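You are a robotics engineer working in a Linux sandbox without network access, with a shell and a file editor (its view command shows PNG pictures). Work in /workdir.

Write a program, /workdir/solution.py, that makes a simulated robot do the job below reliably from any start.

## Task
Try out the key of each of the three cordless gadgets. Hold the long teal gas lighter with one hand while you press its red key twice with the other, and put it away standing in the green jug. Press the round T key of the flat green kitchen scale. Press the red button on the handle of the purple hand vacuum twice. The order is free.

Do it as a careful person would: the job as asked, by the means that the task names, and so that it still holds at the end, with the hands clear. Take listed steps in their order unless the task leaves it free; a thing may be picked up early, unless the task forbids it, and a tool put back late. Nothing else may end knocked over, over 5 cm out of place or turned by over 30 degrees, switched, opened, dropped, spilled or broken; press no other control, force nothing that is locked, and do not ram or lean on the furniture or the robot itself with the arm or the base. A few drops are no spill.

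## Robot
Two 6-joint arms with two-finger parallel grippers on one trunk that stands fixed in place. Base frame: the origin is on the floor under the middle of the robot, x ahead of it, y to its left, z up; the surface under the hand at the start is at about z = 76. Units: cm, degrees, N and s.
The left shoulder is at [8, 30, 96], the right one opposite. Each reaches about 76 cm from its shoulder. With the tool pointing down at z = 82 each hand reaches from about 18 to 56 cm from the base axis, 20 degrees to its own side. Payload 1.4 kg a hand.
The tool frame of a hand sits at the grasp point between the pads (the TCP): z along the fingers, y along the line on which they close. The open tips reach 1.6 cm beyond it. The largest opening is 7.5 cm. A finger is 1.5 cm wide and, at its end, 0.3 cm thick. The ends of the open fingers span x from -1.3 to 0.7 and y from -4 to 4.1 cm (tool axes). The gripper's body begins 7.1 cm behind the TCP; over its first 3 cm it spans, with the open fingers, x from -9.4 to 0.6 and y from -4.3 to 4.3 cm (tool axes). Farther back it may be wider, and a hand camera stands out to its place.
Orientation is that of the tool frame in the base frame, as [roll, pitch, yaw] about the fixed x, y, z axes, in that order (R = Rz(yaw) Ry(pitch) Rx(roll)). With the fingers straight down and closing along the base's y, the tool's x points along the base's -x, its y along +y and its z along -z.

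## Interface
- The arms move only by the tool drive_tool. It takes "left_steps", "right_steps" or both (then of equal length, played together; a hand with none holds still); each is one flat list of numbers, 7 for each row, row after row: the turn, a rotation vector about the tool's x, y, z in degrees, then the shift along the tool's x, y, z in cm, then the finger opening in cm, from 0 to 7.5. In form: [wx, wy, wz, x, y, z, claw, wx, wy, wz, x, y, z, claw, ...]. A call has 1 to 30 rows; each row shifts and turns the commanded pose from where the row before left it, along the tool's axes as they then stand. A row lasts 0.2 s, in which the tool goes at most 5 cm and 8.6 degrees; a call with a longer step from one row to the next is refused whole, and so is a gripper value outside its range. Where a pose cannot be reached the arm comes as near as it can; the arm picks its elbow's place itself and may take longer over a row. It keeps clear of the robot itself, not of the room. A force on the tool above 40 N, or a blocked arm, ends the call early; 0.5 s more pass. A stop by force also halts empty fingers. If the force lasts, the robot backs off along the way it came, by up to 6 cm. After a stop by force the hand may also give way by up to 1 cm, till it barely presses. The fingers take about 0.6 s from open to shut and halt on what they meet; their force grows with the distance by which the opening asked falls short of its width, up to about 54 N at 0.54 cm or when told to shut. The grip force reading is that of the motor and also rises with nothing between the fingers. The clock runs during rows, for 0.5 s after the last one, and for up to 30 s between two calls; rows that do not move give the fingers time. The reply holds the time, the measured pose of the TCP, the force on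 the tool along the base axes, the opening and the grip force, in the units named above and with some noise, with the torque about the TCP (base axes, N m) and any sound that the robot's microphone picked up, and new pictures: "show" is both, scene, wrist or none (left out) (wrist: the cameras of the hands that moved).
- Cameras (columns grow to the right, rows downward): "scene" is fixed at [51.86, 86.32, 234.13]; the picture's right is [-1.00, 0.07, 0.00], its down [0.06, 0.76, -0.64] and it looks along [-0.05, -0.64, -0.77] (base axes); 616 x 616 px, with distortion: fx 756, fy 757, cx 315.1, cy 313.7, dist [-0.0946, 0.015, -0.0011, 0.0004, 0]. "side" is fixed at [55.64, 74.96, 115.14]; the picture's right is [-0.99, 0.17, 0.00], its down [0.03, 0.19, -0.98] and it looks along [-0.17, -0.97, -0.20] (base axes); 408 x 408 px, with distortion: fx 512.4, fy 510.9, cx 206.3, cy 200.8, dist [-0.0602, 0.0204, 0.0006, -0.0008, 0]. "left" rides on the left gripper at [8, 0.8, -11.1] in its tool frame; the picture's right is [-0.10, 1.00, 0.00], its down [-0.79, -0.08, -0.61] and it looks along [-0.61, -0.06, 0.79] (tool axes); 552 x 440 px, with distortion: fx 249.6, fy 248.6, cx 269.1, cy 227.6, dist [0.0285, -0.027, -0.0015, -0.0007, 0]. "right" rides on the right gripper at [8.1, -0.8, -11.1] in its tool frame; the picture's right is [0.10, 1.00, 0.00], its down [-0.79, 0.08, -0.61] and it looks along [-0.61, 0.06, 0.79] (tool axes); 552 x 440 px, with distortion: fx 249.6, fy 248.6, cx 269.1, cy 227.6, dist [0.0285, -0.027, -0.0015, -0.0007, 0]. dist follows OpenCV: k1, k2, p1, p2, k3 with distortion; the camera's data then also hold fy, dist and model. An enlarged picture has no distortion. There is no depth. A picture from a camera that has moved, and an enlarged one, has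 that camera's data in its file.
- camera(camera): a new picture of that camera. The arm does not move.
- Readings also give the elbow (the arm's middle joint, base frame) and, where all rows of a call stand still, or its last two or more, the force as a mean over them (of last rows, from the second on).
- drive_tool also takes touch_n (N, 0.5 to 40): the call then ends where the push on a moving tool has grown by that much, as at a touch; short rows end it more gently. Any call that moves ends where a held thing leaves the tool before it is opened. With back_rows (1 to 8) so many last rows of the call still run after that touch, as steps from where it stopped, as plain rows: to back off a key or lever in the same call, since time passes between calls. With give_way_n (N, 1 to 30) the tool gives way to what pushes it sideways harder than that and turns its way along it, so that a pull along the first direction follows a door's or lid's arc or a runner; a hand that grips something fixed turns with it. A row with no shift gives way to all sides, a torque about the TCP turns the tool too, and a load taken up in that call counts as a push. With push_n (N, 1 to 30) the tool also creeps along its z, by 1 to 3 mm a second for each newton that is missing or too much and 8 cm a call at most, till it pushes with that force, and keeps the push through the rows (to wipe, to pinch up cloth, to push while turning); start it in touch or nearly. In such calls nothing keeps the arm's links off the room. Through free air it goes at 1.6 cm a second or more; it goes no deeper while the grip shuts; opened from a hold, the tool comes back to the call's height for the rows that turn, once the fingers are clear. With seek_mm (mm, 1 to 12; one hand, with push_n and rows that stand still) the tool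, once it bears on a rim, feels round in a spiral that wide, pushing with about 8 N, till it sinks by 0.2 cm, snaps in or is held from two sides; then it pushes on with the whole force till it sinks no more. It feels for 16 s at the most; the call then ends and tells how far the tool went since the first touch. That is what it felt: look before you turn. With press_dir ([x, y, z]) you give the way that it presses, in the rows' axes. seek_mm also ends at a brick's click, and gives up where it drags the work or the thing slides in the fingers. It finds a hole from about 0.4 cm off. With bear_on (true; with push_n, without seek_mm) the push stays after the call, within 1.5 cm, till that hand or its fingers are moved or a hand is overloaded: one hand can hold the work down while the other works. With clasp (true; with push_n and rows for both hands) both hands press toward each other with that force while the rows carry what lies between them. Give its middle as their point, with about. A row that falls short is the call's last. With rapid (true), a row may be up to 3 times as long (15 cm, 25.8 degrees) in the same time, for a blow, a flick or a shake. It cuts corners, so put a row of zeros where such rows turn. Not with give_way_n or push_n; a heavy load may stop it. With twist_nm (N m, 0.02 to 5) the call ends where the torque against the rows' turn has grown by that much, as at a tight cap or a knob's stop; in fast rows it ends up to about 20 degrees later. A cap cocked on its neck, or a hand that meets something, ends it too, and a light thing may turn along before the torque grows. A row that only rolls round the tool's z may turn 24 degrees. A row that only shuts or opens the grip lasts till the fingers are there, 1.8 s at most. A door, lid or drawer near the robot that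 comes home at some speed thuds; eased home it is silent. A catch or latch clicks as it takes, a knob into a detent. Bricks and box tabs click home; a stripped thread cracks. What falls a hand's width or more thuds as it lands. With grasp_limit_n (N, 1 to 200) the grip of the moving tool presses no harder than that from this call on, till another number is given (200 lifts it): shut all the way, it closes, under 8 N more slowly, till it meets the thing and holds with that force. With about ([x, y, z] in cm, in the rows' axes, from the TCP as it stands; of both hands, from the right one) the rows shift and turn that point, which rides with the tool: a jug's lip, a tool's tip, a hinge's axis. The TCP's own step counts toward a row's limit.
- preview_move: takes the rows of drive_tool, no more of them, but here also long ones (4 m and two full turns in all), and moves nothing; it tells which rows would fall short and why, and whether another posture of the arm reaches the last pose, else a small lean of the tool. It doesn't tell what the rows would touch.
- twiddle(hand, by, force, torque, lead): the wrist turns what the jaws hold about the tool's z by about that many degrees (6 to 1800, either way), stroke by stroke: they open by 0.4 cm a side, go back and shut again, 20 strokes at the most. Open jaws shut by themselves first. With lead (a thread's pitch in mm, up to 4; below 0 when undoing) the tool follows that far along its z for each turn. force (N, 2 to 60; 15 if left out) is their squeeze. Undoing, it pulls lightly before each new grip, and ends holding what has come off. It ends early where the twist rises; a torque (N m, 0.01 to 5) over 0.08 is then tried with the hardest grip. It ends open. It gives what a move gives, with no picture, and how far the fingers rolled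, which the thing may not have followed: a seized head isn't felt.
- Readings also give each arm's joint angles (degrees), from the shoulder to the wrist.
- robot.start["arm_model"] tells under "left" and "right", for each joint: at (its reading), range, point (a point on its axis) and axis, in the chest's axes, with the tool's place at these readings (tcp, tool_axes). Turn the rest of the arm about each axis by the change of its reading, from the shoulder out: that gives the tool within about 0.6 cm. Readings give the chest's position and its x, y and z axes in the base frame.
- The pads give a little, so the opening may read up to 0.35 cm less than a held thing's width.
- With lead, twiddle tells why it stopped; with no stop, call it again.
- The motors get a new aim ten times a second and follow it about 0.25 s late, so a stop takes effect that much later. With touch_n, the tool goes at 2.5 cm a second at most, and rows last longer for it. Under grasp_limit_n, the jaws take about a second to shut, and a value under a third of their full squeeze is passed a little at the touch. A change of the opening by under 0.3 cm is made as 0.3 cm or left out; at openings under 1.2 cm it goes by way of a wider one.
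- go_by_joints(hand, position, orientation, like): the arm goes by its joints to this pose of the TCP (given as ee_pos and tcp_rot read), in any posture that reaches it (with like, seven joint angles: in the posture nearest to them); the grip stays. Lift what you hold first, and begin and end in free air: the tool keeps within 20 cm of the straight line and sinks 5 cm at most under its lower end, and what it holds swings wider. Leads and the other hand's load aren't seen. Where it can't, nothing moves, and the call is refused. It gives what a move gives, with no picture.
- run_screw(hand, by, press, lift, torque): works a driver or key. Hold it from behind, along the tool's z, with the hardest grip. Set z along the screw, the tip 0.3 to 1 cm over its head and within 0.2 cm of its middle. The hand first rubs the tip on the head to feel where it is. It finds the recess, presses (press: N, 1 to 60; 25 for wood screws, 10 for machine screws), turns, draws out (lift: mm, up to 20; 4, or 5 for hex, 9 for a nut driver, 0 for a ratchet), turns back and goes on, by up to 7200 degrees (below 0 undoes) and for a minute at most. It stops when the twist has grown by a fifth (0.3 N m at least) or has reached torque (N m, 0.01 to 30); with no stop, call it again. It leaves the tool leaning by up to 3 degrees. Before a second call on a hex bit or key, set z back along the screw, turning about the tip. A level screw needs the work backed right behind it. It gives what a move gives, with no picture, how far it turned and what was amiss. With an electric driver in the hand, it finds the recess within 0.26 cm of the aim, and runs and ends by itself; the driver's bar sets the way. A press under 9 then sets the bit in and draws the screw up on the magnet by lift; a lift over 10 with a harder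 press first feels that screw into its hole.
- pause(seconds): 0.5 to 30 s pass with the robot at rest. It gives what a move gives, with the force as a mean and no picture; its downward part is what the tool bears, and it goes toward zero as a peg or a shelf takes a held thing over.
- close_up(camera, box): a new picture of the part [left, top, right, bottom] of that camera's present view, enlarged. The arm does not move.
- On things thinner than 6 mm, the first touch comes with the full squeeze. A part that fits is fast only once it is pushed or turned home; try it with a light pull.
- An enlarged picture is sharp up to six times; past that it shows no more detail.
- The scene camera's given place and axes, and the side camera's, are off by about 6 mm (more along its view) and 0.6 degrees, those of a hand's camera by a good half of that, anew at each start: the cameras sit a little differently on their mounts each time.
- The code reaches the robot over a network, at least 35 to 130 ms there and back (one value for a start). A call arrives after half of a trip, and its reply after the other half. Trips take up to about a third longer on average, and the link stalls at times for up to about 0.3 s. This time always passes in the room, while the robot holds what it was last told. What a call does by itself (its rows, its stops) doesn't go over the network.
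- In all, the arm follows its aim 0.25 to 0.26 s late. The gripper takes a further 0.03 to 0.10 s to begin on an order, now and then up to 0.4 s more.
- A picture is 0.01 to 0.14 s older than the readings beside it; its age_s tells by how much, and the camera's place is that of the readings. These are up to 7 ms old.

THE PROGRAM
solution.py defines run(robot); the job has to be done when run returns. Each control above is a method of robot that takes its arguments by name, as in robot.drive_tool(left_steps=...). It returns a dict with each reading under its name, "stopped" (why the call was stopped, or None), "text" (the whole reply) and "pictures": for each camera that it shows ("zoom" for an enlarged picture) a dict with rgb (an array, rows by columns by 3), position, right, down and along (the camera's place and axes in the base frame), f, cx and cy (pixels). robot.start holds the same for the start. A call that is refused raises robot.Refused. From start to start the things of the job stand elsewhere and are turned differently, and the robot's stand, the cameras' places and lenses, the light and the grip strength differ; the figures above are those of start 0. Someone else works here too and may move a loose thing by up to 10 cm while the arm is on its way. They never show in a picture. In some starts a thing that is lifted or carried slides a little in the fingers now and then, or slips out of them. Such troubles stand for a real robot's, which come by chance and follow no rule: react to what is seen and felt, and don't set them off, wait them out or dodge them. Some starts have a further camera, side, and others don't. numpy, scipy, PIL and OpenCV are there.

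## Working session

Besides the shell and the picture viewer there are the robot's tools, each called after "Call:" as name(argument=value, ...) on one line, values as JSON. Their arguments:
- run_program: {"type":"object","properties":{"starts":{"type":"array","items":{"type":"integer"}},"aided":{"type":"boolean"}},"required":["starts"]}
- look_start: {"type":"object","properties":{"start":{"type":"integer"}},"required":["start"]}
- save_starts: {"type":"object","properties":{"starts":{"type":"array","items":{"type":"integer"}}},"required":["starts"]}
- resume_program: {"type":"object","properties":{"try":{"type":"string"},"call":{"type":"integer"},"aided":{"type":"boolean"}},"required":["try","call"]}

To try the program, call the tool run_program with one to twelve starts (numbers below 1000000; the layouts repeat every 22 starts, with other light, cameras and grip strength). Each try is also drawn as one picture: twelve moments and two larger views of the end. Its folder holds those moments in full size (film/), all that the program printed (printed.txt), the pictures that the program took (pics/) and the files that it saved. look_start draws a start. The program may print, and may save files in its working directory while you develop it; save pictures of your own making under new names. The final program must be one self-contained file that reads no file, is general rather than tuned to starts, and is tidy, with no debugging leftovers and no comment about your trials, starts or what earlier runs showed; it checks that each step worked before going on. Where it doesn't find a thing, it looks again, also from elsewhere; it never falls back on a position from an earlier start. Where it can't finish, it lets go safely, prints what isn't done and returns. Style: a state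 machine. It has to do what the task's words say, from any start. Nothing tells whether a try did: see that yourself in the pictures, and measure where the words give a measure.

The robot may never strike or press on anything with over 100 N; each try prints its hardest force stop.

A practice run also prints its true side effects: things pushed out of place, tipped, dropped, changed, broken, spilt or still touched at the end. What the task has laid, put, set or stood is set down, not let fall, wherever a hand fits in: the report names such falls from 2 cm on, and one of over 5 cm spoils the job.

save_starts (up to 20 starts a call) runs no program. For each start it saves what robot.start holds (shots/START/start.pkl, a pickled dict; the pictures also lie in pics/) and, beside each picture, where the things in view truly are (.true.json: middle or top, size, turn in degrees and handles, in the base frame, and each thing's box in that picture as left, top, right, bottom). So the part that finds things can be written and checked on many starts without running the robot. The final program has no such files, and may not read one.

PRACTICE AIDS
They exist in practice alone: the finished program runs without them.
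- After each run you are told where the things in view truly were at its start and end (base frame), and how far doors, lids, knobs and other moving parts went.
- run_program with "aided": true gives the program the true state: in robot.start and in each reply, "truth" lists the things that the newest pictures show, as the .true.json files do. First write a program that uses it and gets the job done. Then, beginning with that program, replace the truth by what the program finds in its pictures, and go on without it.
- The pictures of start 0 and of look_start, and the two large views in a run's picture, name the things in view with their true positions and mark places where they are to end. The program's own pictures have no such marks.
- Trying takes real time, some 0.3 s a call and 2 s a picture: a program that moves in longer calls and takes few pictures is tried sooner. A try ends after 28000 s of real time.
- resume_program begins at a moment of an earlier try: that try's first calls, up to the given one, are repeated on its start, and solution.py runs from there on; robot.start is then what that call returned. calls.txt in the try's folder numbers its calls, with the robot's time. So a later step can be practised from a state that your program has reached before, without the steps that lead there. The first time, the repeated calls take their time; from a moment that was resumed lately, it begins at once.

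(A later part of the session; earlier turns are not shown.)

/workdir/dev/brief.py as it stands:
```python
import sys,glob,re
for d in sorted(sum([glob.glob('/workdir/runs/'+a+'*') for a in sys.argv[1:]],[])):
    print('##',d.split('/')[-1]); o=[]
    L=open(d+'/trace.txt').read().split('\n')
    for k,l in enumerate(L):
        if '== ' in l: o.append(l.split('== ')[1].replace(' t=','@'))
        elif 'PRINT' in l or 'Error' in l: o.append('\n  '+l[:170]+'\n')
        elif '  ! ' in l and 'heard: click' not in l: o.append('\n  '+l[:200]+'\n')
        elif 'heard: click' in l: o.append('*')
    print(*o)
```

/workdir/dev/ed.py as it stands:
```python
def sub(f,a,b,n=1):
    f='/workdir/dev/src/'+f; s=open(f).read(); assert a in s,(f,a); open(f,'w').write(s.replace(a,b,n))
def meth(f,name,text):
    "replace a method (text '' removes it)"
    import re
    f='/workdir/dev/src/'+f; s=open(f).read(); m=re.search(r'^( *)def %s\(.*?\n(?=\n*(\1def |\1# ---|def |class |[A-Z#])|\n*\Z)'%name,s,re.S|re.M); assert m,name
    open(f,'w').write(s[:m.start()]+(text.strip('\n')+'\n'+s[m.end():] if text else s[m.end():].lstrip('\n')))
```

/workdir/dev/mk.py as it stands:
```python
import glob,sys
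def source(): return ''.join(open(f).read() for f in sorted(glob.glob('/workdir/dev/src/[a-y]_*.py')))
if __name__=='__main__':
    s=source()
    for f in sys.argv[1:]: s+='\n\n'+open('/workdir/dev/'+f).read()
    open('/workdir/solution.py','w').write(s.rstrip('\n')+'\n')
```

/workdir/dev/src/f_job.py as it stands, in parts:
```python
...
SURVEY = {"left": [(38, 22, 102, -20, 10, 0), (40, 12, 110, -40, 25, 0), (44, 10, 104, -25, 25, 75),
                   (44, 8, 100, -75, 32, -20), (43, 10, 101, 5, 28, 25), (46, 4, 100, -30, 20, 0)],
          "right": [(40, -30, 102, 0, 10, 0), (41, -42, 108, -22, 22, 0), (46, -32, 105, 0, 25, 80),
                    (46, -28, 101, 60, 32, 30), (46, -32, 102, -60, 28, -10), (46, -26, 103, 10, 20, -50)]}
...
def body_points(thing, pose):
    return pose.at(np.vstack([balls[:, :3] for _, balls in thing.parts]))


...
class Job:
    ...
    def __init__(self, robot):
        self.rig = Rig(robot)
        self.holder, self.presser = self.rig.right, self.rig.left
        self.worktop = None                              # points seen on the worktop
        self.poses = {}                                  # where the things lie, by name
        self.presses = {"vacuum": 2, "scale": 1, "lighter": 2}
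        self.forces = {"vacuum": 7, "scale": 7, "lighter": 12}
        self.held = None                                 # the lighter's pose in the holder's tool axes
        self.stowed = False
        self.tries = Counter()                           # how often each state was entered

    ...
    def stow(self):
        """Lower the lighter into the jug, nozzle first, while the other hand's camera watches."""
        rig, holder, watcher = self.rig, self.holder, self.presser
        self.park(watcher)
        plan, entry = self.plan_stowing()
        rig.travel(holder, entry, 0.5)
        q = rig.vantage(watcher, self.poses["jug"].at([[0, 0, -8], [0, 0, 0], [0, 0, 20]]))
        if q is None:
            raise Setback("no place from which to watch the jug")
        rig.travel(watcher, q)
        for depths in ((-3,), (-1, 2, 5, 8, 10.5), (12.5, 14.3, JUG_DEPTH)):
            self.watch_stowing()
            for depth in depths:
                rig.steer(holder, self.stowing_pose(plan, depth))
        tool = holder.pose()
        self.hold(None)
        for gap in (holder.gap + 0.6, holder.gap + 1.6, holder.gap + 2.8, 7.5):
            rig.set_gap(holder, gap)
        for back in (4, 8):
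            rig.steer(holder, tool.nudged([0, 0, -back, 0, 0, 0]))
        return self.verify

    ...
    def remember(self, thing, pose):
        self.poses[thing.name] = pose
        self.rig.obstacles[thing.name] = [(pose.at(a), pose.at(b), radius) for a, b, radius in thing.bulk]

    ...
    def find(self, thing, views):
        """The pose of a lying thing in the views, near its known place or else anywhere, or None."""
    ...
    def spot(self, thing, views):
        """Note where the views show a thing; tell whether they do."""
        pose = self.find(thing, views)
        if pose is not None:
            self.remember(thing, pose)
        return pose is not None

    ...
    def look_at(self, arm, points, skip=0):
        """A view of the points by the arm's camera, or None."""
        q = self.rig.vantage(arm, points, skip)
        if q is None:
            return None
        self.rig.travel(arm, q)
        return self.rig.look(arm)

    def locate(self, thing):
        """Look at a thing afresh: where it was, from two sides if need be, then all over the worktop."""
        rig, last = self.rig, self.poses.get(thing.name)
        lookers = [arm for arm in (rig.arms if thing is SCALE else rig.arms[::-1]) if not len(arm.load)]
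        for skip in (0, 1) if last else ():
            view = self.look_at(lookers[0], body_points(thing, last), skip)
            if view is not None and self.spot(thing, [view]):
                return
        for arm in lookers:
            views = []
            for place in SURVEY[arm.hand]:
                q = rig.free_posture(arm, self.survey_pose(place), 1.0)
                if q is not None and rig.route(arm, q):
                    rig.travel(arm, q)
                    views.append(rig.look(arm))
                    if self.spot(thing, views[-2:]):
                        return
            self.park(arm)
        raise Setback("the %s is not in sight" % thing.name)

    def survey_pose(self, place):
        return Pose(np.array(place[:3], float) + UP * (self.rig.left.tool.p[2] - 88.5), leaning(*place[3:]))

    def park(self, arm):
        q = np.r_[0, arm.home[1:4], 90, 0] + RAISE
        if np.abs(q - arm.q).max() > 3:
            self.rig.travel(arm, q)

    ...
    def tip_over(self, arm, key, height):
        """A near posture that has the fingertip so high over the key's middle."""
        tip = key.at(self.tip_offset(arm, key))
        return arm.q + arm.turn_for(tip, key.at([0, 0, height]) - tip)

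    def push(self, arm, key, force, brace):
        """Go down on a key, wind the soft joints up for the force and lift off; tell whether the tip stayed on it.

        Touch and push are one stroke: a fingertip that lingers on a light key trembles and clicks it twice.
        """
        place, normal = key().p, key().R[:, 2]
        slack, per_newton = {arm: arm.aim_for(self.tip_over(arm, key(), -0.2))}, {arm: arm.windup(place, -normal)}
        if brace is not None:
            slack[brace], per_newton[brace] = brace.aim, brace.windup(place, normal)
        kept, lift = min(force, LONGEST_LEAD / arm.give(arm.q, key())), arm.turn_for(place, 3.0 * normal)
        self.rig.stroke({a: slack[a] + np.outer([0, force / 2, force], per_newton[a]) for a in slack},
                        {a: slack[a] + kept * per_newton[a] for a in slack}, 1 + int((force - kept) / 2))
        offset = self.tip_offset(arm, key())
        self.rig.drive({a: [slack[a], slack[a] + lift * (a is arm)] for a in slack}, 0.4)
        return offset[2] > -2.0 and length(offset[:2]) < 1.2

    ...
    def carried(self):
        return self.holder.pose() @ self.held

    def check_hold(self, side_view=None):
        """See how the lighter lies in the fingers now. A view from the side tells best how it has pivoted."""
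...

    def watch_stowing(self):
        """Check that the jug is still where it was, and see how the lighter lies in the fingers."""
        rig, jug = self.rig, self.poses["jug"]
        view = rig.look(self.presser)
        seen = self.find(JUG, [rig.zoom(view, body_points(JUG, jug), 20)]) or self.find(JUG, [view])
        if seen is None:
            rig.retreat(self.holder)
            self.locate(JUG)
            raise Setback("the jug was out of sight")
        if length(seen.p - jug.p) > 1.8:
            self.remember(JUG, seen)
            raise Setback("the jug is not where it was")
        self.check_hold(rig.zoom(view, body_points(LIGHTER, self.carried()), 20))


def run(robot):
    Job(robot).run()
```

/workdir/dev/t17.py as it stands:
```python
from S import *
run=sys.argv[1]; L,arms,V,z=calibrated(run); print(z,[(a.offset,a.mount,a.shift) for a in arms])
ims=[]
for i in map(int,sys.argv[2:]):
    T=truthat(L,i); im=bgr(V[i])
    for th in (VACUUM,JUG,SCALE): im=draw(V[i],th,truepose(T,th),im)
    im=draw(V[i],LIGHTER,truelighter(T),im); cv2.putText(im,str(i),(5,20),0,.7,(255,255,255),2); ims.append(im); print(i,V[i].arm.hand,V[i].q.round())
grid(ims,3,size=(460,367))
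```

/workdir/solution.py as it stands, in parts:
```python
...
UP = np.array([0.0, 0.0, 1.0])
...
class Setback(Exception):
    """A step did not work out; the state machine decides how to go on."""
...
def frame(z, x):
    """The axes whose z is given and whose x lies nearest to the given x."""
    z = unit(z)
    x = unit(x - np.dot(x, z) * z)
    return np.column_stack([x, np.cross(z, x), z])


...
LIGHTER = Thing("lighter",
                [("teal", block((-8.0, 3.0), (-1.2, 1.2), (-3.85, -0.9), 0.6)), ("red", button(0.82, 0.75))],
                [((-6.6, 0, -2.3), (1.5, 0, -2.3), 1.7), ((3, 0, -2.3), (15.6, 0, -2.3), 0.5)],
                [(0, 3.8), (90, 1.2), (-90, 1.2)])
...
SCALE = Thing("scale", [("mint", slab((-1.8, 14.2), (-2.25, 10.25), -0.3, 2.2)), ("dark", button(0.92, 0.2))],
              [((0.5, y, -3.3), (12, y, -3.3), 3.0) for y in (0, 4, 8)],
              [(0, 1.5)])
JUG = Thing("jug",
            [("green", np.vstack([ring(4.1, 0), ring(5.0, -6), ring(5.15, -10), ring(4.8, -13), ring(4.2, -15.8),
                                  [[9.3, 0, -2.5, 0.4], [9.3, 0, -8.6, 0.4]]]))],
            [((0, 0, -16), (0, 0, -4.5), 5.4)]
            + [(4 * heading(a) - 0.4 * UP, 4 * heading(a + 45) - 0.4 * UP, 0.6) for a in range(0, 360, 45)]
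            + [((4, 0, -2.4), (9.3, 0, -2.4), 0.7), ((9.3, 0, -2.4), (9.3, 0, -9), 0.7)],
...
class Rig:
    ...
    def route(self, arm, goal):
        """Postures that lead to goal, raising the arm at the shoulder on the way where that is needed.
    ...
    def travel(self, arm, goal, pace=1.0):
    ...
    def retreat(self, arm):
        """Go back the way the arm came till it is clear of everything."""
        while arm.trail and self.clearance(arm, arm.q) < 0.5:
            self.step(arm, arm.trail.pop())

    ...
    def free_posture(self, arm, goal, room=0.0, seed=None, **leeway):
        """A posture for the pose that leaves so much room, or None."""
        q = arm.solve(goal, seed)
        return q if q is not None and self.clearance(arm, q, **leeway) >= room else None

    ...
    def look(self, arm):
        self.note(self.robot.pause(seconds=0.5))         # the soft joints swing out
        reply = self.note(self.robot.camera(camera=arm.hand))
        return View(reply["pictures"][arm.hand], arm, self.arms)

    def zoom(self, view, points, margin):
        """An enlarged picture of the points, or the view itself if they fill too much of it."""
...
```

Call:
run_program(starts=[1,2,4,5,6,20], aided=true)

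```text
start 1: the program ran to its end; ended at 276 s after 167 calls; force stops 0; side effects: none; picture: runs/020_start1/film.png
truly, at the start (base frame, cm): gas lighter middle [45.7, -30.5, 77.5], turned 74.0 degrees; lighter trigger middle [44.6, -34.4, 79.4], slid to -0.0 (shut 0.0, open 0.4); jug middle [52.7, -59.2, 84.0], turned 87.0 degrees; kitchen scale tare button middle [42.5, -2.9, 77.4], slid to -0.0 (shut 0.0, open 0.2); hand vacuum power button middle [61.3, -30.4, 91.2], slid to -0.0 (shut 0.0, open 0.2); hand vacuum middle [62.0, -22.4, 83.6], turned -95.0 degrees; capsule lid middle [54.0, 33.3, 100.1], turned to -0.0 degrees (shut 0.0, open 100.0); coffee machine middle [60.7, 32.7, 87.6], turned -95.0 degrees; coffee key middle [63.1, 28.9, 96.5], slid to -0.0 (shut 0.0, open 0.4); kitchen scale middle [49.0, 0.5, 76.6], turned -95.0 degrees; cup middle [47.9, -52.1, 58.5], turned -95.0 degrees; water tank middle [70.7, 31.7, 86.7], turned -95.0 degrees; sixth sideboard door middle [41.5, -22.4, 46.5], turned to 0.0 degrees (shut 0.0, open 95.0); coffee machine cord middle [71.4, 22.6, 77.4]
truly, at the end (base frame, cm): gas lighter middle [52.5, -57.3, 88.0], turned -29.0 degrees; lighter trigger middle [49.8, -55.7, 91.2], slid to -0.0 (shut 0.0, open 0.4); jug middle [52.7, -59.2, 84.0], turned 87.0 degrees; kitchen scale tare button middle [42.5, -2.9, 77.4], slid to -0.0 (shut 0.0, open 0.2); hand vacuum power button middle [61.3, -30.4, 91.2], slid to -0.0 (shut 0.0, open 0.2); capsule lid middle [54.0, 33.3, 100.1], turned to -0.0 degrees (shut 0.0, open 100.0); hand vacuum middle [62.0, -22.4, 83.6], turned -95.0 degrees; coffee machine middle [60.7, 32.7, 87.6], turned -95.0 degrees; coffee key middle [63.1, 28.9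, 96.5], slid to -0.0 (shut 0.0, open 0.4); kitchen scale middle [49.0, 0.5, 76.6], turned -95.0 degrees
truly, parts that move: lighter trigger slides from 0 (shut) to 4 (open) mm: -0 at the start, -0 to 3.1 on the way, -0 at the end; kitchen scale tare button slides from 0 (shut) to 2 (open) mm: -0 at the start, -0 to 2 on the way, -0 at the end; hand vacuum power button slides from 0 (shut) to 2 (open) mm: -0 at the start, -0 to 2 on the way, -0 at the end; capsule lid turns from 0 (shut) to 100 (open) degrees: -0 at the start, -0 to -0 on the way, -0 at the end; coffee key slides from 0 (shut) to 4 (open) mm: -0 at the start, -0 to -0 on the way, -0 at the end; sixth sideboard door turns from 0 (shut) to 95 (open) degrees: 0 at the start, 0 to 0 on the way, 0 at the end; fifth sideboard door turns from 0 (shut) to 95 (open) degrees: 0 at the start, 0 to 0 on the way, 0 at the end; left larder door turns from 0 (shut) to 80 (open) degrees: 0 at the start, 0 to 0 on the way, 0 at the end

start 2: the program ran to its end; ended at 306 s after 195 calls; force stops 0; side effects: none; picture: runs/020_start2/film.png
truly, at the start (base frame, cm): gas lighter middle [50.6, -23.0, 77.5], turned 92.0 degrees; lighter trigger middle [50.8, -27.0, 79.4], slid to -0.0 (shut 0.0, open 0.4); jug middle [47.2, -54.0, 84.0], turned 47.0 degrees; kitchen scale tare button middle [42.5, 0.7, 77.4], slid to -0.0 (shut 0.0, open 0.2); hand vacuum power button middle [61.3, -26.8, 91.2], slid to -0.0 (shut 0.0, open 0.2); hand vacuum middle [62.0, -18.8, 83.6], turned -95.0 degrees; capsule lid middle [54.0, 38.3, 100.1], turned to -0.0 degrees (shut 0.0, open 100.0); coffee machine middle [60.7, 37.7, 87.6], turned -95.0 degrees; coffee key middle [63.1, 33.9, 96.5],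 slid to -0.0 (shut 0.0, open 0.4); kitchen scale middle [49.0, 4.1, 76.6], turned -95.0 degrees; water tank middle [70.7, 36.7, 86.7], turned -95.0 degrees; toaster cancel button middle [58.1, 61.1, 79.8], slid to -0.0 (shut 0.0, open 0.2); coffee machine cord middle [71.4, 27.6, 77.4]; sixth sideboard door middle [41.5, -17.4, 46.5], turned to 0.0 degrees (shut 0.0, open 95.0)
truly, at the end (base frame, cm): gas lighter middle [48.2, -52.0, 88.3], turned -16.0 degrees; lighter trigger middle [45.8, -50.9, 91.8], slid to -0.0 (shut 0.0, open 0.4); jug middle [47.2, -54.0, 84.0], turned 47.0 degrees; kitchen scale tare button middle [42.5, 0.7, 77.4], slid to -0.0 (shut 0.0, open 0.2); hand vacuum power button middle [61.3, -26.8, 91.2], slid to -0.0 (shut 0.0, open 0.2); capsule lid middle [54.0, 38.3, 100.1], turned to -0.0 degrees (shut 0.0, open 100.0); hand vacuum middle [62.0, -18.8, 83.6], turned -95.0 degrees; coffee machine middle [60.7, 37.7, 87.6], turned -95.0 degrees; coffee key middle [63.1, 33.9, 96.5], slid to -0.0 (shut 0.0, open 0.4); kitchen scale middle [49.0, 4.1, 76.6], turned -95.0 degrees
truly, parts that move: lighter trigger slides from 0 (shut) to 4 (open) mm: -0 at the start, -0 to 3.3 on the way, -0 at the end; kitchen scale tare button slides from 0 (shut) to 2 (open) mm: -0 at the start, -0 to 2 on the way, -0 at the end; hand vacuum power button slides from 0 (shut) to 2 (open) mm: -0 at the start, -0 to 2 on the way, -0 at the end; capsule lid turns from 0 (shut) to 100 (open) degrees: -0 at the start, -0 to -0 on the way, -0 at the end; coffee key slides from 0 (shut) to 4 (open) mm: -0 at the start, -0 to -0 on the way, -0 at the end; toaster cancel button slides from 0 (shut) to 2 (open) mm: -0 at the start, -0 to -0 on the way, -0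 at the end; sixth sideboard door turns from 0 (shut) to 95 (open) degrees: 0 at the start, 0 to 0 on the way, 0 at the end; fifth sideboard door turns from 0 (shut) to 95 (open) degrees: 0 at the start, 0 to 0 on the way, 0 at the end

start 4: the program ran to its end; ended at 307 s after 193 calls; force stops 0; side effects: none; picture: runs/020_start4/film.png
truly, at the start (base frame, cm): gas lighter middle [48.3, -22.1, 77.5], turned 86.0 degrees; lighter trigger middle [48.0, -26.1, 79.4], slid to -0.0 (shut 0.0, open 0.4); jug middle [51.6, -46.2, 84.0], turned 17.0 degrees; kitchen scale tare button middle [42.5, 5.2, 77.4], slid to -0.0 (shut 0.0, open 0.2); hand vacuum power button middle [61.3, -22.3, 91.2], slid to -0.0 (shut 0.0, open 0.2); hand vacuum middle [62.0, -14.3, 83.6], turned -95.0 degrees; capsule lid middle [54.0, 38.3, 100.1], turned to -0.0 degrees (shut 0.0, open 100.0); kitchen scale middle [49.0, 8.6, 76.6], turned -95.0 degrees; coffee machine middle [60.7, 37.7, 87.6], turned -95.0 degrees; coffee key middle [63.1, 33.9, 96.5], slid to -0.0 (shut 0.0, open 0.4); water tank middle [70.7, 36.7, 86.7], turned -95.0 degrees; coffee machine cord middle [71.4, 27.6, 77.4]; toaster cancel button middle [58.1, 61.1, 79.8], slid to -0.0 (shut 0.0, open 0.2); sixth sideboard door middle [41.5, -17.4, 46.5], turned to 0.0 degrees (shut 0.0, open 95.0)
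truly, at the end (base frame, cm): gas lighter middle [53.5, -45.5, 88.0], turned -14.0 degrees; lighter trigger middle [50.5, -44.5, 91.1], slid to -0.0 (shut 0.0, open 0.4); jug middle [51.6, -46.2, 84.0], turned 17.0 degrees; kitchen scale tare button middle [42.5, 5.2, 77.4], slid to -0.0 (shut 0.0, open 0.2); hand vacuum power button middle [61.3, -22.3, 91.2], slid to -0.0 (shut 0.0, open 0.2); capsule lid middle [54.0, 38.3, 100.1], turned to -0.0 degrees (shut 0.0, open 100.0); hand vacuum middle [62.0, -14.3, 83.6], turned -95.0 degrees; coffee machine middle [60.7, 37.7, 87.6], turned -95.0 degrees; coffee key middle [63.1, 33.9, 96.5], slid to -0.0 (shut 0.0, open 0.4); kitchen scale middle [49.0, 8.6, 76.6], turned -95.0 degrees
truly, parts that move: lighter trigger slides from 0 (shut) to 4 (open) mm: -0 at the start, -0 to 4 on the way, -0 at the end; kitchen scale tare button slides from 0 (shut) to 2 (open) mm: -0 at the start, -0 to 2 on the way, -0 at the end; hand vacuum power button slides from 0 (shut) to 2 (open) mm: -0 at the start, -0 to 2 on the way, -0 at the end; capsule lid turns from 0 (shut) to 100 (open) degrees: -0 at the start, -0 to -0 on the way, -0 at the end; coffee key slides from 0 (shut) to 4 (open) mm: -0 at the start, -0 to -0 on the way, -0 at the end; toaster cancel button slides from 0 (shut) to 2 (open) mm: -0 at the start, -0 to -0 on the way, -0 at the end; sixth sideboard door turns from 0 (shut) to 95 (open) degrees: 0 at the start, 0 to 0 on the way, 0 at the end; fifth sideboard door turns from 0 (shut) to 95 (open) degrees: 0 at the start, 0 to 0 on the way, 0 at the end

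start 5: the program ran to its end; ended at 287 s after 166 calls; force stops 0; side effects: none; picture: runs/020_start5/film.png
truly, at the start (base frame, cm): gas lighter middle [51.7, -31.9, 77.5], turned -69.0 degrees; lighter trigger middle [50.2, -28.2, 79.4], slid to -0.0 (shut 0.0, open 0.4); jug middle [49.0, -55.8, 84.0], turned 60.0 degrees; kitchen scale tare button middle [47.5, -2.2, 77.4], slid to -0.0 (shut 0.0, open 0.2); hand vacuum power button middle [66.3, -29.7, 91.2], slid to -0.0 (shut 0.0, open 0.2); capsule lid middle [59.0, 33.3, 100.1], turned to -0.0 degrees (shut 0.0, open 100.0); coffee machine middle [65.7, 32.7, 87.6], turned -95.0 degrees; right larder door middle [4.5, -83.7, 99.4], turned to 0.0 degrees (shut 0.0, open 88.0); coffee key middle [68.1, 28.9, 96.5], slid to -0.0 (shut 0.0, open 0.4); kitchen scale middle [54.0, 1.2, 76.6], turned -95.0 degrees; toaster cancel button middle [63.1, 56.1, 79.8], slid to -0.0 (shut 0.0, open 0.2); water tank middle [75.7, 31.7, 86.7], turned -95.0 degrees; coffee machine cord middle [76.4, 22.6, 77.4]; toaster browning dial middle [69.0, 55.1, 79.8], turned to 100.0 degrees (shut 0.0, open 250.0); coffee machine plug middle [81.0, 17.7, 86.0], turned -98.0 degrees
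truly, at the end (base frame, cm): gas lighter middle [50.1, -53.7, 88.0], turned -26.0 degrees; lighter trigger middle [47.4, -52.3, 91.2], slid to -0.0 (shut 0.0, open 0.4); jug middle [49.0, -55.8, 84.0], turned 60.0 degrees; kitchen scale tare button middle [47.5, -2.2, 77.4], slid to -0.0 (shut 0.0, open 0.2); hand vacuum power button middle [66.3, -29.7, 91.2], slid to -0.0 (shut 0.0, open 0.2); capsule lid middle [59.0, 33.3, 100.1], turned to -0.0 degrees (shut 0.0, open 100.0); coffee key middle [68.1, 28.9, 96.5], slid to -0.0 (shut 0.0, open 0.4); coffee machine middle [65.7, 32.7, 87.6], turned -95.0 degrees; hand vacuum middle [67.0, -21.7, 83.6], turned -95.0 degrees; kitchen scale middle [54.0, 1.2, 76.6], turned -95.0 degrees; water tank middle [75.7, 31.7, 86.7], turned -95.0 degrees
truly, parts that move: lighter trigger slides from 0 (shut) to 4 (open) mm: -0 at the start, -0 to 2.9 on the way, -0 at the end; kitchen scale tare button slides from 0 (shut) to 2 (open) mm: -0 at the start, -0 to 2 on the way, -0 at the end; hand vacuum power button slides from 0 (shut) to 2 (open) mm: -0 at the start, -0 to 2 on the way, -0 at the end; capsule lid turns from 0 (shut) to 100 (open) degrees: -0 at the start, -0 to -0 on the way, -0 at the end; right larder door turns from 0 (shut) to 88 (open) degrees: 0 at the start, 0 to 0 on the way, 0 at the end; coffee key slides from 0 (shut) to 4 (open) mm: -0 at the start, -0 to -0 on the way, -0 at the end; toaster cancel button slides from 0 (shut) to 2 (open) mm: -0 at the start, -0 to -0 on the way, -0 at the end; toaster browning dial turns from 0 (shut) to 250 (open) degrees: 100 at the start, 100 to 100 on the way, 100 at the end

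start 6: the program ran to its end; ended at 351 s after 208 calls; force stops 0; side effects: none; picture: runs/020_start6/film.png
truly, at the start (base frame, cm): gas lighter middle [51.6, -22.0, 77.5], turned 111.0 degrees; lighter trigger middle [53.1, -25.7, 79.4], slid to -0.0 (shut 0.0, open 0.4); jug middle [60.1, -56.0, 84.0], turned 21.0 degrees; kitchen scale tare button middle [47.5, 0.1, 77.4], slid to -0.0 (shut 0.0, open 0.2); hand vacuum power button middle [66.3, -27.4, 91.2], slid to -0.0 (shut 0.0, open 0.2); capsule lid middle [59.0, 38.3, 100.1], turned to -0.0 degrees (shut 0.0, open 100.0); coffee machine middle [65.7, 37.7, 87.6], turned -95.0 degrees; hand vacuum middle [67.0, -19.4, 83.6], turned -95.0 degrees; kitchen scale middle [54.0, 3.5, 76.6], turned -95.0 degrees; water tank middle [75.7, 36.7, 86.7], turned -95.0 degrees; cup middle [52.9, -47.1, 58.5], turned -95.0 degrees; coffee machine cord middle [76.4, 27.6, 77.4]; toaster cancel button middle [63.1, 61.1, 79.8], slid to -0.0 (shut 0.0, open 0.2); coffee machine plug middle [81.0, 22.7, 86.0], turned -98.0 degrees; toaster browning dial middle [69.0, 60.1, 79.8], turned to 100.0 degrees (shut 0.0, open 250.0); sixth sideboard door middle [46.5, -17.4, 46.5], turned to 0.0 degrees (shut 0.0, open 95.0)
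truly, at the end (base frame, cm): gas lighter middle [61.9, -55.3, 88.0], turned -22.0 degrees; lighter trigger middle [59.1, -53.9, 91.2], slid to -0.0 (shut 0.0, open 0.4); jug middle [60.1, -56.0, 84.0], turned 21.0 degrees; kitchen scale tare button middle [47.5, 0.1, 77.4], slid to -0.0 (shut 0.0, open 0.2); hand vacuum power button middle [66.3, -27.4, 91.2], slid to -0.0 (shut 0.0, open 0.2); capsule lid middle [59.0, 38.3, 100.1], turned to -0.0 degrees (shut 0.0, open 100.0); coffee key middle [68.1, 33.9, 96.5], slid to -0.0 (shut 0.0, open 0.4); coffee machine middle [65.7, 37.7, 87.6], turned -95.0 degrees; hand vacuum middle [67.0, -19.4, 83.6], turned -95.0 degrees; kitchen scale middle [54.0, 3.5, 76.6], turned -95.0 degrees; water tank middle [75.7, 36.7, 86.7], turned -95.0 degrees
truly, parts that move: lighter trigger slides from 0 (shut) to 4 (open) mm: -0 at the start, -0 to 3.5 on the way, -0 at the end; kitchen scale tare button slides from 0 (shut) to 2 (open) mm: -0 at the start, -0 to 2 on the way, -0 at the end; hand vacuum power button slides from 0 (shut) to 2 (open) mm: -0 at the start, -0 to 2 on the way, -0 at the end; capsule lid turns from 0 (shut) to 100 (open) degrees: -0 at the start, -0 to -0 on the way, -0 at the end; toaster cancel button slides from 0 (shut) to 2 (open) mm: -0 at the start, -0 to -0 on the way, -0 at the end; toaster browning dial turns from 0 (shut) to 250 (open) degrees: 100 at the start, 100 to 100 on the way, 100 at the end; sixth sideboard door turns from 0 (shut) to 95 (open) degrees: 0 at the start, 0 to 0 on the way, 0 at the end; coffee key slides from 0 (shut) to 4 (open) mm: -0 at the start, -0 to -0 on the way, -0 at the end
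pick_up: the lighter is not where it was

start 20: the program ran to its end; ended at 420 s after 259 calls; force stops 0; side effects: none; picture: runs/020_start20/film.png
truly, at the start (base frame, cm): gas lighter middle [55.4, -18.6, 77.5], turned 58.0 degrees; lighter trigger middle [53.3, -22.0, 79.4], slid to -0.0 (shut 0.0, open 0.4); jug middle [67.3, -50.1, 84.0], turned 93.0 degrees; kitchen scale tare button middle [52.5, 2.9, 77.4], slid to -0.0 (shut 0.0, open 0.2); hand vacuum power button middle [71.3, -24.6, 91.2], slid to -0.0 (shut 0.0, open 0.2); capsule lid middle [64.0, 38.3, 100.1], turned to -0.0 degrees (shut 0.0, open 100.0); coffee machine middle [70.7, 37.7, 87.6], turned -95.0 degrees; kitchen scale middle [59.0, 6.3, 76.6], turned -95.0 degrees; hand vacuum middle [72.0, -16.6, 83.6], turned -95.0 degrees; coffee key middle [73.1, 33.9, 96.5], slid to -0.0 (shut 0.0, open 0.4); cup middle [57.9, -47.1, 58.5], turned -95.0 degrees; water tank middle [80.7, 36.7, 86.7], turned -95.0 degrees; toaster cancel button middle [68.1, 61.1, 79.8], slid to -0.0 (shut 0.0, open 0.2); coffee machine cord middle [81.4, 27.6, 77.4]
truly, at the end (base frame, cm): gas lighter middle [66.5, -47.7, 88.4], turned 4.0 degrees; lighter trigger middle [64.0, -47.3, 92.0], slid to -0.0 (shut 0.0, open 0.4); jug middle [67.3, -50.1, 84.0], turned 93.0 degrees; kitchen scale tare button middle [52.5, 2.9, 77.4], slid to -0.0 (shut 0.0, open 0.2); hand vacuum power button middle [71.3, -24.6, 91.2], slid to -0.0 (shut 0.0, open 0.2); capsule lid middle [64.0, 38.3, 100.1], turned to -0.0 degrees (shut 0.0, open 100.0); coffee key middle [73.1, 33.9, 96.5], slid to -0.0 (shut 0.0, open 0.4); coffee machine middle [70.7, 37.7, 87.6], turned -95.0 degrees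; kitchen scale middle [59.0, 6.3, 76.6], turned -95.0 degrees; hand vacuum middle [72.0, -16.6, 83.6], turned -95.0 degrees
truly, parts that move: lighter trigger slides from 0 (shut) to 4 (open) mm: -0 at the start, -0 to 3.3 on the way, -0 at the end; kitchen scale tare button slides from 0 (shut) to 2 (open) mm: -0 at the start, -0 to 2 on the way, -0 at the end; hand vacuum power button slides from 0 (shut) to 2 (open) mm: -0 at the start, -0 to 2 on the way, -0 at the end; capsule lid turns from 0 (shut) to 100 (open) degrees: -0 at the start, -0 to -0 on the way, -0 at the end; coffee key slides from 0 (shut) to 4 (open) mm: -0 at the start, -0 to -0 on the way, -0 at the end; toaster cancel button slides from 0 (shut) to 2 (open) mm: -0 at the start, -0 to -0 on the way, -0 at the end; fifth sideboard door turns from 0 (shut) to 95 (open) degrees: 0 at the start, 0 to 0 on the way, 0 at the end; sixth sideboard door turns from 0 (shut) to 95 (open) degrees: 0 at the start, 0 to 0 on the way, 0 at the end
pick_up: the lighter is not where it was
stow: the jug is not where it was
stow: the jug is not where it was
```

```bash
cd /workdir/dev; python3 brief.py 020; for s in 1 2 4 5 6 20; do echo "-- $s"; grep -A2 "push 12" ../runs/020_start$s/trace.txt | grep off | cut -c1-130; done; sed -n '/== stow/,$p' ../runs/020_start20/trace.txt | grep -v "fit lighter" | cut -c1-180; sed -n '/== pick_up/,/== try_lighter/p' ../runs/020_start6/trace.txt | grep -v "fit " | cut -c1-180
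```

```text
## 020_start1
survey@0 try_vacuum@37 * try_vacuum@69 * try_scale@88 * pick_up@115 try_lighter@153 * try_lighter@183 * stow@203 verify@260 finish@265
## 020_start2
survey@0 try_vacuum@36 * try_vacuum@64 * try_scale@79 * pick_up@104 shift@144 pick_up@156 try_lighter@190 * try_lighter@220 * stow@238 verify@294 finish@296
## 020_start20
survey@0 try_vacuum@37 * try_vacuum@68 * try_scale@88 * pick_up@114 shift@156 pick_up@171 
  [113] PRINT pick_up: the lighter is not where it was
 recover@190 pick_up@192 try_lighter@235 * try_lighter@266 * stow@284 
  [185] PRINT stow: the jug is not where it was
 recover@314 stow@317 
  [211] PRINT stow: the jug is not where it was
 recover@348 stow@360 verify@407 finish@410
## 020_start4
survey@0 try_vacuum@36 * try_vacuum@63 * try_scale@81 * pick_up@108 shift@145 pick_up@158 try_lighter@193 * try_lighter@221 * stow@239 verify@293 finish@298
## 020_start5
survey@0 try_vacuum@38 * try_vacuum@69 * try_scale@87 * pick_up@113 try_lighter@148 * try_lighter@198 * stow@217 verify@273 finish@278
## 020_start6
survey@0 try_vacuum@37 * try_vacuum@69 * try_scale@87 * pick_up@114 
  [80] PRINT pick_up: the lighter is not where it was
 recover@140 pick_up@141 shift@173 pick_up@191 try_lighter@228 * try_lighter@259 * stow@279 verify@336 finish@342
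-- 1
[106]     off [ 0.12  0.11 -0.77] F [-8.7, 1.6, 8.8] clicks 4 now [-0.0, -0.0, 0.29]
[119]     off [ 0.18  0.01 -0.66] F [-7.7, 2.3, 9.0] clicks 5 now [-0.0, -0.0, 0.31]
-- 2
[136]     off [ 0.12  0.19 -0.51] F [-11.1, 4.4, 8.9] clicks 4 now [-0.0, -0.0, 0.32]
[149]     off [ 0.13  0.31 -0.48] F [-9.1, 1.9, 9.4] clicks 5 now [-0.0, -0.0, 0.33]
-- 4
[135]     off [ 0.05 -0.12 -0.55] F [-7.5, 2.3, 8.7] clicks 4 now [-0.0, -0.0, 0.4]
[148]     off [ 0.19  0.23 -0.56] F [-9.8, 4.2, 7.9] clicks 5 now [-0.0, -0.0, 0.4]
-- 5
[107]     off [ 0.11  0.15 -0.67] F [-10.1, 1.3, 8.2] clicks 4 now [-0.0, -0.0, 0.29]
[120]     off [ 0.17  0.03 -0.63] F [-12.9, 5.0, 7.8] clicks 5 now [-0.0, -0.0, 0.29]
-- 6
[149]     off [ 0.18  0.49 -0.66] F [-7.8, 2.3, 7.7] clicks 4 now [-0.0, -0.0, 0.34]
[162]     off [ 0.14  0.43 -0.65] F [-12.3, 5.9, 8.4] clicks 5 now [-0.0, -0.0, 0.35]
-- 20
[155]     off [ 0.15  0.65 -0.75] F [-6.2, 2.1, 8.4] clicks 4 now [-0.0, -0.0, 0.33]
[167]     off [ 0.09  0.17 -0.76] F [-12.0, 5.1, 8.9] clicks 5 now [-0.0, -0.0, 0.32]
[169] == stow t=284
[178]     fit jug 1 [[14, 18]]
[181]   hold [ 2.95  0.01 -0.28] [ -0.81 -30.54  -0.  ] gap 2.33 lighter [ 62.28 -46.34 111.01] yaw -13 up [-0.95  0.28 -0.12] | err [ 0.36  0.04 -0.05] true (-12.0, 96)
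[185]     fit jug 1 [[17, 20]]
[185]   at jug [ 66.27 -45.25  92.07] yaw -94 up [-0. -0.  1.] | err [-0.91  2.5   0.07] true -87.0
[185] PRINT stow: the jug is not where it was
[185] == recover t=314
[187] == stow t=317
[193]     fit jug 1 [[17, 20]]
[196]   hold [ 2.89 -0.07 -0.29] [ -1.31 -30.46  -0.27] gap 2.33 lighter [ 61.16 -43.94 110.47] yaw -17 up [-0.97  0.23 -0.1 ] | err [ 0.34 -0.14  0.11] true (-15.0, 96)
[200]     fit jug 1 [[18, 20]]
[203]   hold [ 2.89 -0.07 -0.29] [ -1.49 -30.35  -0.58] gap 2.33 lighter [ 61.4  -43.96 110.16] yaw -17 up [-0.97  0.22 -0.13] | err [ 0.38 -0.06  0.11] true (-13.0, 97)
[211]     fit jug 1 [[14, 18]]
[211]   at jug [ 67.03 -47.15  92.13] yaw -88 up [0. 0. 1.] | err [-0.15  0.61  0.13] true -87.0
[211] PRINT stow: the jug is not where it was
[211] == recover t=348
[218] == stow t=360
[224]     fit jug 1 [[14, 17]]
[227]   hold [ 2.96 -0.01 -0.32] [ -1.35 -30.56  -0.64] gap 2.33 lighter [ 61.86 -45.67 110.91] yaw -18 up [-0.96  0.25 -0.12] | err [ 0.34 -0.09 -0.05] true (-14.0, 97)
[231]     fit jug 1 [[14, 17]]
[234]   hold [ 2.99 -0.08 -0.29] [ -1.65 -30.56  -0.27] gap 2.33 lighter [ 62.14 -45.86 109.46] yaw -11 up [-0.96  0.25 -0.11] | err [ 0.32 -0.07 -0.  ] true (-10.0, 96)
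[242]     fit jug 1 [[17, 20]]
[245]   hold [ 2.96 -0.03 -0.27] [ -1.61 -29.74   0.03] gap 2.33 lighter [ 63.91 -46.19  96.48] yaw -14 up [-0.96  0.25 -0.11] | err [ 0.29 -0.2   0.03] true (-15.0, 96)
[254] == verify t=407
[257] == finish t=410
[67] == pick_up t=114
[72]   at jug [ 61.97 -55.33  92.11] yaw -159 up [ 0. -0.  1.] | err [-0.33 -0.17  0.11] true -159.0
[75]   at lighter [ 52.88 -25.85  80.1 ] yaw 111 up [0.   0.01 1.  ] | err [-0.22 -0.15  0.3 ] true (111.0, 0)
[76]   grip Grip(lean=10, slant=0, side=-1, back=2.5)
[80]   at lighter [ 56.83 -34.7   79.84] yaw 111 up [0.   0.01 1.  ] | err [-0.17 -0.1   0.04] true (111.0, 0)
[80] PRINT pick_up: the lighter is not where it was
[80] == recover t=140
[81] == pick_up t=141
[86]   at jug [ 62.02 -55.39  92.12] yaw -159 up [ 0.01 -0.    1.  ] | err [-0.27 -0.24  0.12] true -159.0
[89]   at lighter [ 56.83 -34.76  80.03] yaw 110 up [0.   0.01 1.  ] | err [-0.17 -0.16  0.23] true (111.0, 0)
[90]   grip Grip(lean=-30, slant=30, side=1, back=5.0)
[94]   at lighter [ 56.87 -34.75  79.88] yaw 110 up [0.   0.01 1.  ] | err [-0.13 -0.15  0.08] true (111.0, 0)
[103]   hold [ 4.65  0.13 -2.47] [ 3.15 29.71  0.15] gap 2.3 lighter [ 55.78 -34.68  82.37] yaw 109 up [-0.4  -0.16  0.9 ] | err [-0.06 -0.1   0.11] true (110.0, 26)
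[103] == shift t=173
[106]   hold [ 4.4   0.05 -1.99] [ 4.65 37.04 -0.28] gap 2.3 lighter [ 50.88 -32.39  83.52] yaw 70 up [-0.01 -0.13  0.99] | err [-0.32 -0.48 -0.28] true (70.0, 1)
[110]   at lighter [ 51.2  -32.    79.94] yaw 70 up [0. 0. 1.] | err [-0.8  -0.3   0.14] true (65.0, 0)
[111] == pick_up t=191
[116]   at jug [ 61.98 -55.49  92.12] yaw -159 up [ 0.01 -0.01  1.  ] | err [-0.31 -0.34  0.12] true -159.0
[119]   at lighter [ 51.87 -31.94  80.04] yaw 64 up [ 0. -0.  1.] | err [-0.13 -0.24  0.24] true (65.0, 0)
[120]   grip Grip(lean=30, slant=0, side=1, back=2.5)
[124]   at lighter [ 51.8  -31.94  79.93] yaw 64 up [ 0. -0.  1.] | err [-0.2  -0.24  0.13] true (65.0, 0)
[134]   hold [ 2.94 -0.06 -0.05] [  1.12 -29.35  -1.21] gap 2.31 lighter [ 51.7  -31.89  83.82] yaw 66 up [ 0.01 -0.01  1.  ] | err [-0.1  -0.2   0.12] true (64.0, 0)
[134] == try_lighter t=228
```

View /workdir/runs/020_start20/film.png

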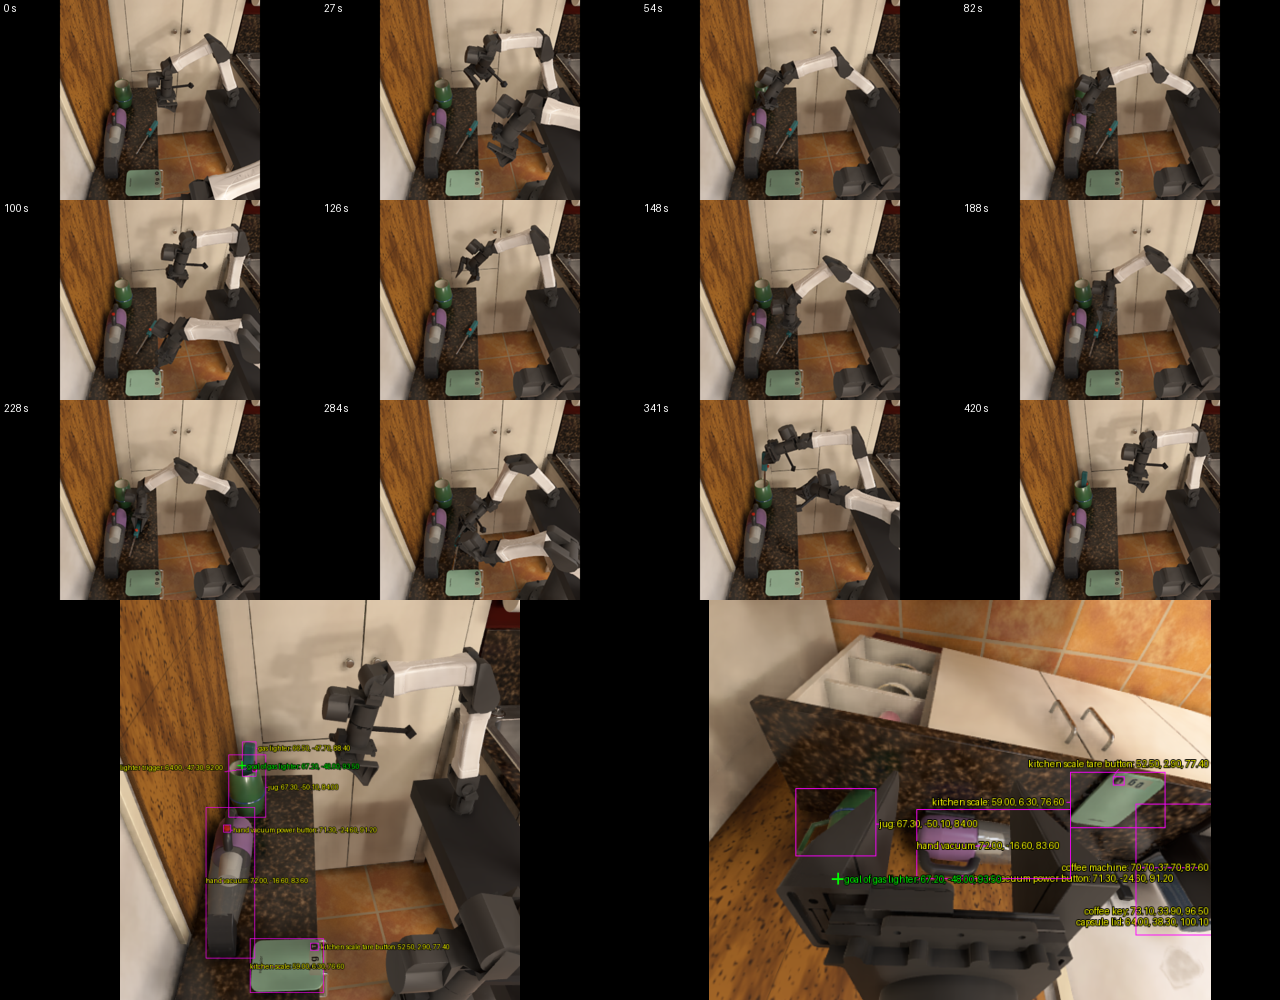

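```bash
cd /workdir/dev; export OMP_NUM_THREADS=1 OPENBLAS_NUM_THREADS=1; for s in 6 20; do echo "-- $s"; grep -B4 -A3 "push 12" ../runs/020_start$s/trace.txt | grep -v click.\] | cut -c1-150; done; python3 t17.py 020_start20 177 178 185 211 224 242 && echo ok
```

```text
-- 6
[145]   sight [-0.01 -0.72  0.38]
[146]     off [-0.14 -0.1   1.54] F [-5.7, 5.1, -0.5] clicks 3 now [-0.0, -0.0, -0.0]
[147]     off [-0.14 -0.31  1.12] F [-4.3, 3.9, 1.0] clicks 3 now [-0.0, -0.0, -0.0]
[148]     off [ 0.04 -0.03  1.  ] F [-4.6, 2.4, 1.6] clicks 3 now [-0.0, -0.0, -0.0]
[148]    push 12 give 0.53 ('0.42', array([38., 54., 63., 14., 68., -2.]), array([  7.,  38., 125., -36.,  73., 101.]))
[149]     off [ 0.18  0.49 -0.66] F [-7.8, 2.3, 7.7] clicks 4 now [-0.0, -0.0, 0.34]
[150]     off [0.09 1.23 1.75] F [1.2, -0.7, -1.2] clicks 4 now [-0.0, -0.0, -0.0]
--
[158]   sight [-0.26 -0.76  0.55]
[159]     off [ 0.01 -0.2   1.58] F [-6.5, 4.7, -0.3] clicks 4 now [-0.0, -0.0, -0.0]
[160]     off [-0.15 -0.36  0.97] F [-4.4, 4.2, 0.9] clicks 4 now [-0.0, -0.0, -0.0]
[161]     off [-0.03 -0.01  0.98] F [-2.8, 1.9, 0.5] clicks 4 now [-0.0, -0.0, -0.0]
[161]    push 12 give 0.53 ('0.43', array([37., 56., 60., 16., 65., -0.]), array([  7.,  39., 125., -36.,  74., 101.]))
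[162]     off [ 0.14  0.43 -0.65] F [-12.3, 5.9, 8.4] clicks 5 now [-0.0, -0.0, 0.35]
[163]     off [0.23 1.35 1.51] F [-0.4, 0.3, -2.6] clicks 5 now [-0.0, -0.0, -0.0]
-- 20
[152]     fit lighter 2 [[28, 29], [48, 48]]
[152]   sight [ 0.09 -0.62  0.23]
[153]     off [ 0.   -0.22  1.46] F [-3.5, 2.0, 1.0] clicks 3 now [-0.0, -0.0, -0.0]
[154]     off [-0.06 -0.11  1.16] F [-0.4, 0.4, 1.8] clicks 3 now [-0.0, -0.0, -0.0]
[154]    push 12 give 0.57 ('0.47', array([31., 61., 62., -3., 59., 16.]), array([  7.,  44., 110., -28.,  76., 103.]))
[155]     off [ 0.15  0.65 -0.75] F [-6.2, 2.1, 8.4] clicks 4 now [-0.0, -0.0, 0.33]
[156]     off [0.35 1.52 1.71] F [3.7, -2.5, -1.4] clicks 4 now [-0.0, -0.0, -0.0]
--
[164]     fit lighter 2 [[28, 28], [48, 48]]
[164]   sight [ 0.13 -0.79  0.16]
[165]     off [-0.08 -0.17  1.65] F [-6.6, 3.0, 2.1] clicks 4 now [-0.0, -0.0, -0.0]
[166]     off [-0.04  0.12  0.99] F [-5.6, 3.1, 1.2] clicks 4 now [-0.0, -0.0, -0.0]
[166]    push 12 give 0.56 ('0.48', array([30., 62., 61., -4., 58., 16.]), array([  7.,  44., 110., -28.,  76., 103.]))
[167]     off [ 0.09  0.17 -0.76] F [-12.0, 5.1, 8.9] clicks 5 now [-0.0, -0.0, 0.32]
[168]     off [0.23 0.78 1.69] F [4.6, -1.8, -1.8] clicks 5 now [-0.0, -0.0, -0.0]
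76.17420490262586 [(array([-0.16,  0.44, -0.17, -1.05,  0.45, -0.94]), array([-0.34, -0.03, -0.06, -0.27, -0.14,  0.15]), array([-0.37, -0.28,  0.39])), (array([ 0.1 ,  0.31, -0.22, -0.95,  0.34, -0.58]), array([-0.22,  0.29, -0.16,  0.11, -0.05,  0.22]), array([-0.4 ,  0.08,  0.34]))]
177 left [ 52.  36.  69.   5.  88. -80.]
178 left [ 52.  36.  69.   5.  88. -80.]
185 left [ 52.  36.  69.   5.  88. -80.]
211 left [ 53.  45.  58.   7.  90. -79.]
224 left [ 51.  35.  71.   4.  88. -80.]
242 left [ 51.  35.  70.   4.  88. -80.]
ok
```

View /workdir/dev/m1.png

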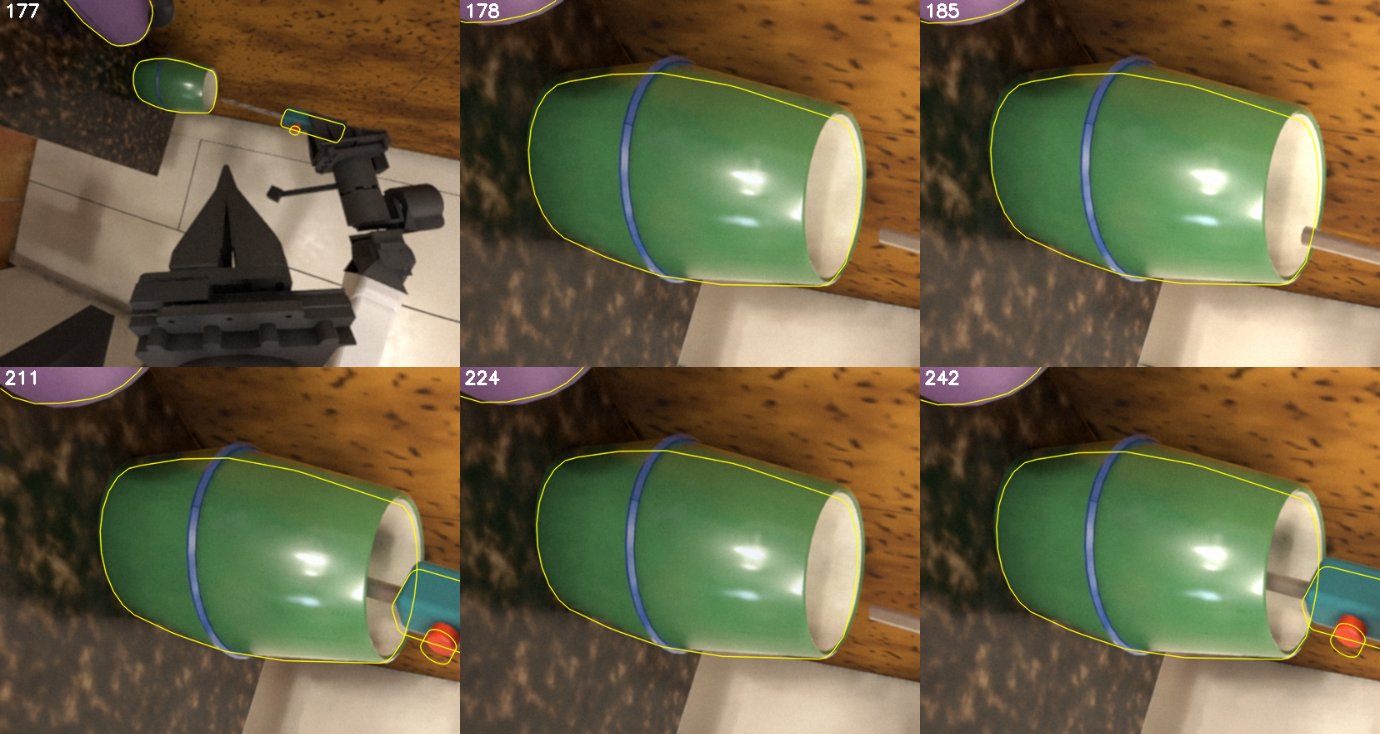

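```bash
cd /workdir/dev; cat > /tmp/e.py <<'E'
import sys; sys.path.insert(0,'/workdir/dev')
from ed import *
meth('f_job.py','watch_stowing','''    def watch_stowing(self):
        """Check that the jug is still where it was, and see how the lighter lies in the fingers.

        The watching camera looks from low down, so it tells little about the jug's distance.
        """
        rig, jug = self.rig, self.poses["jug"]
        view = rig.look(self.presser)
        seen = self.find(JUG, [rig.zoom(view, body_points(JUG, jug), 20)]) or self.find(JUG, [view])
        if seen is not None:
            along, across, _ = np.abs((seen.p - jug.p) @ frame(UP, jug.p - view.camera.p))
            if max(along / 3.2, across / 1.3) < 0.8 + 0.2 * self.tries[self.stow]:
                return self.check_hold(rig.zoom(view, body_points(LIGHTER, self.carried()), 20))
            self.remember(JUG, seen)
        rig.retreat(self.holder)
        self.park(self.presser)
        self.locate(JUG)
        raise Setback("the jug is not where it was")
''')
meth('f_job.py','locate','''    def locate(self, thing):
        """Look at a thing afresh: where it was, from several sides if need be, then all over the worktop."""
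        rig, last = self.rig, self.poses.get(thing.name)
        near, far = rig.arms if thing is SCALE else rig.arms[::-1]
        for arm, skip in ((near, 0), (near, 1), (far, 0)) if last else ():
            view = self.look_at(arm, body_points(thing, last), skip)
            found = view is not None and self.spot(thing, [view])
            if arm is far:
                self.park(arm)
            if found:
                return
        for arm in (near, far):
            views = []
            for place in () if len(arm.load) else SURVEY[arm.hand]:
                q = rig.free_posture(arm, self.survey_pose(place), 1.0)
                if q is not None and rig.route(arm, q):
                    rig.travel(arm, q)
                    views.append(rig.look(arm))
                    if self.spot(thing, views[-2:]):
                        return
            self.park(arm)
        raise Setback("the %s is not in sight" % thing.name)
''')
sub('f_job.py','self.tip_over(arm, key(), -0.2)','self.tip_over(arm, key(), -0.5)')
sub('f_job.py','"lighter": 12}','"lighter": 13}')
E
python3 /tmp/e.py; python3 mk.py harness.py; python3 -c "import ast;ast.parse(open('../solution.py').read())"
```

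```text
(no output)
```

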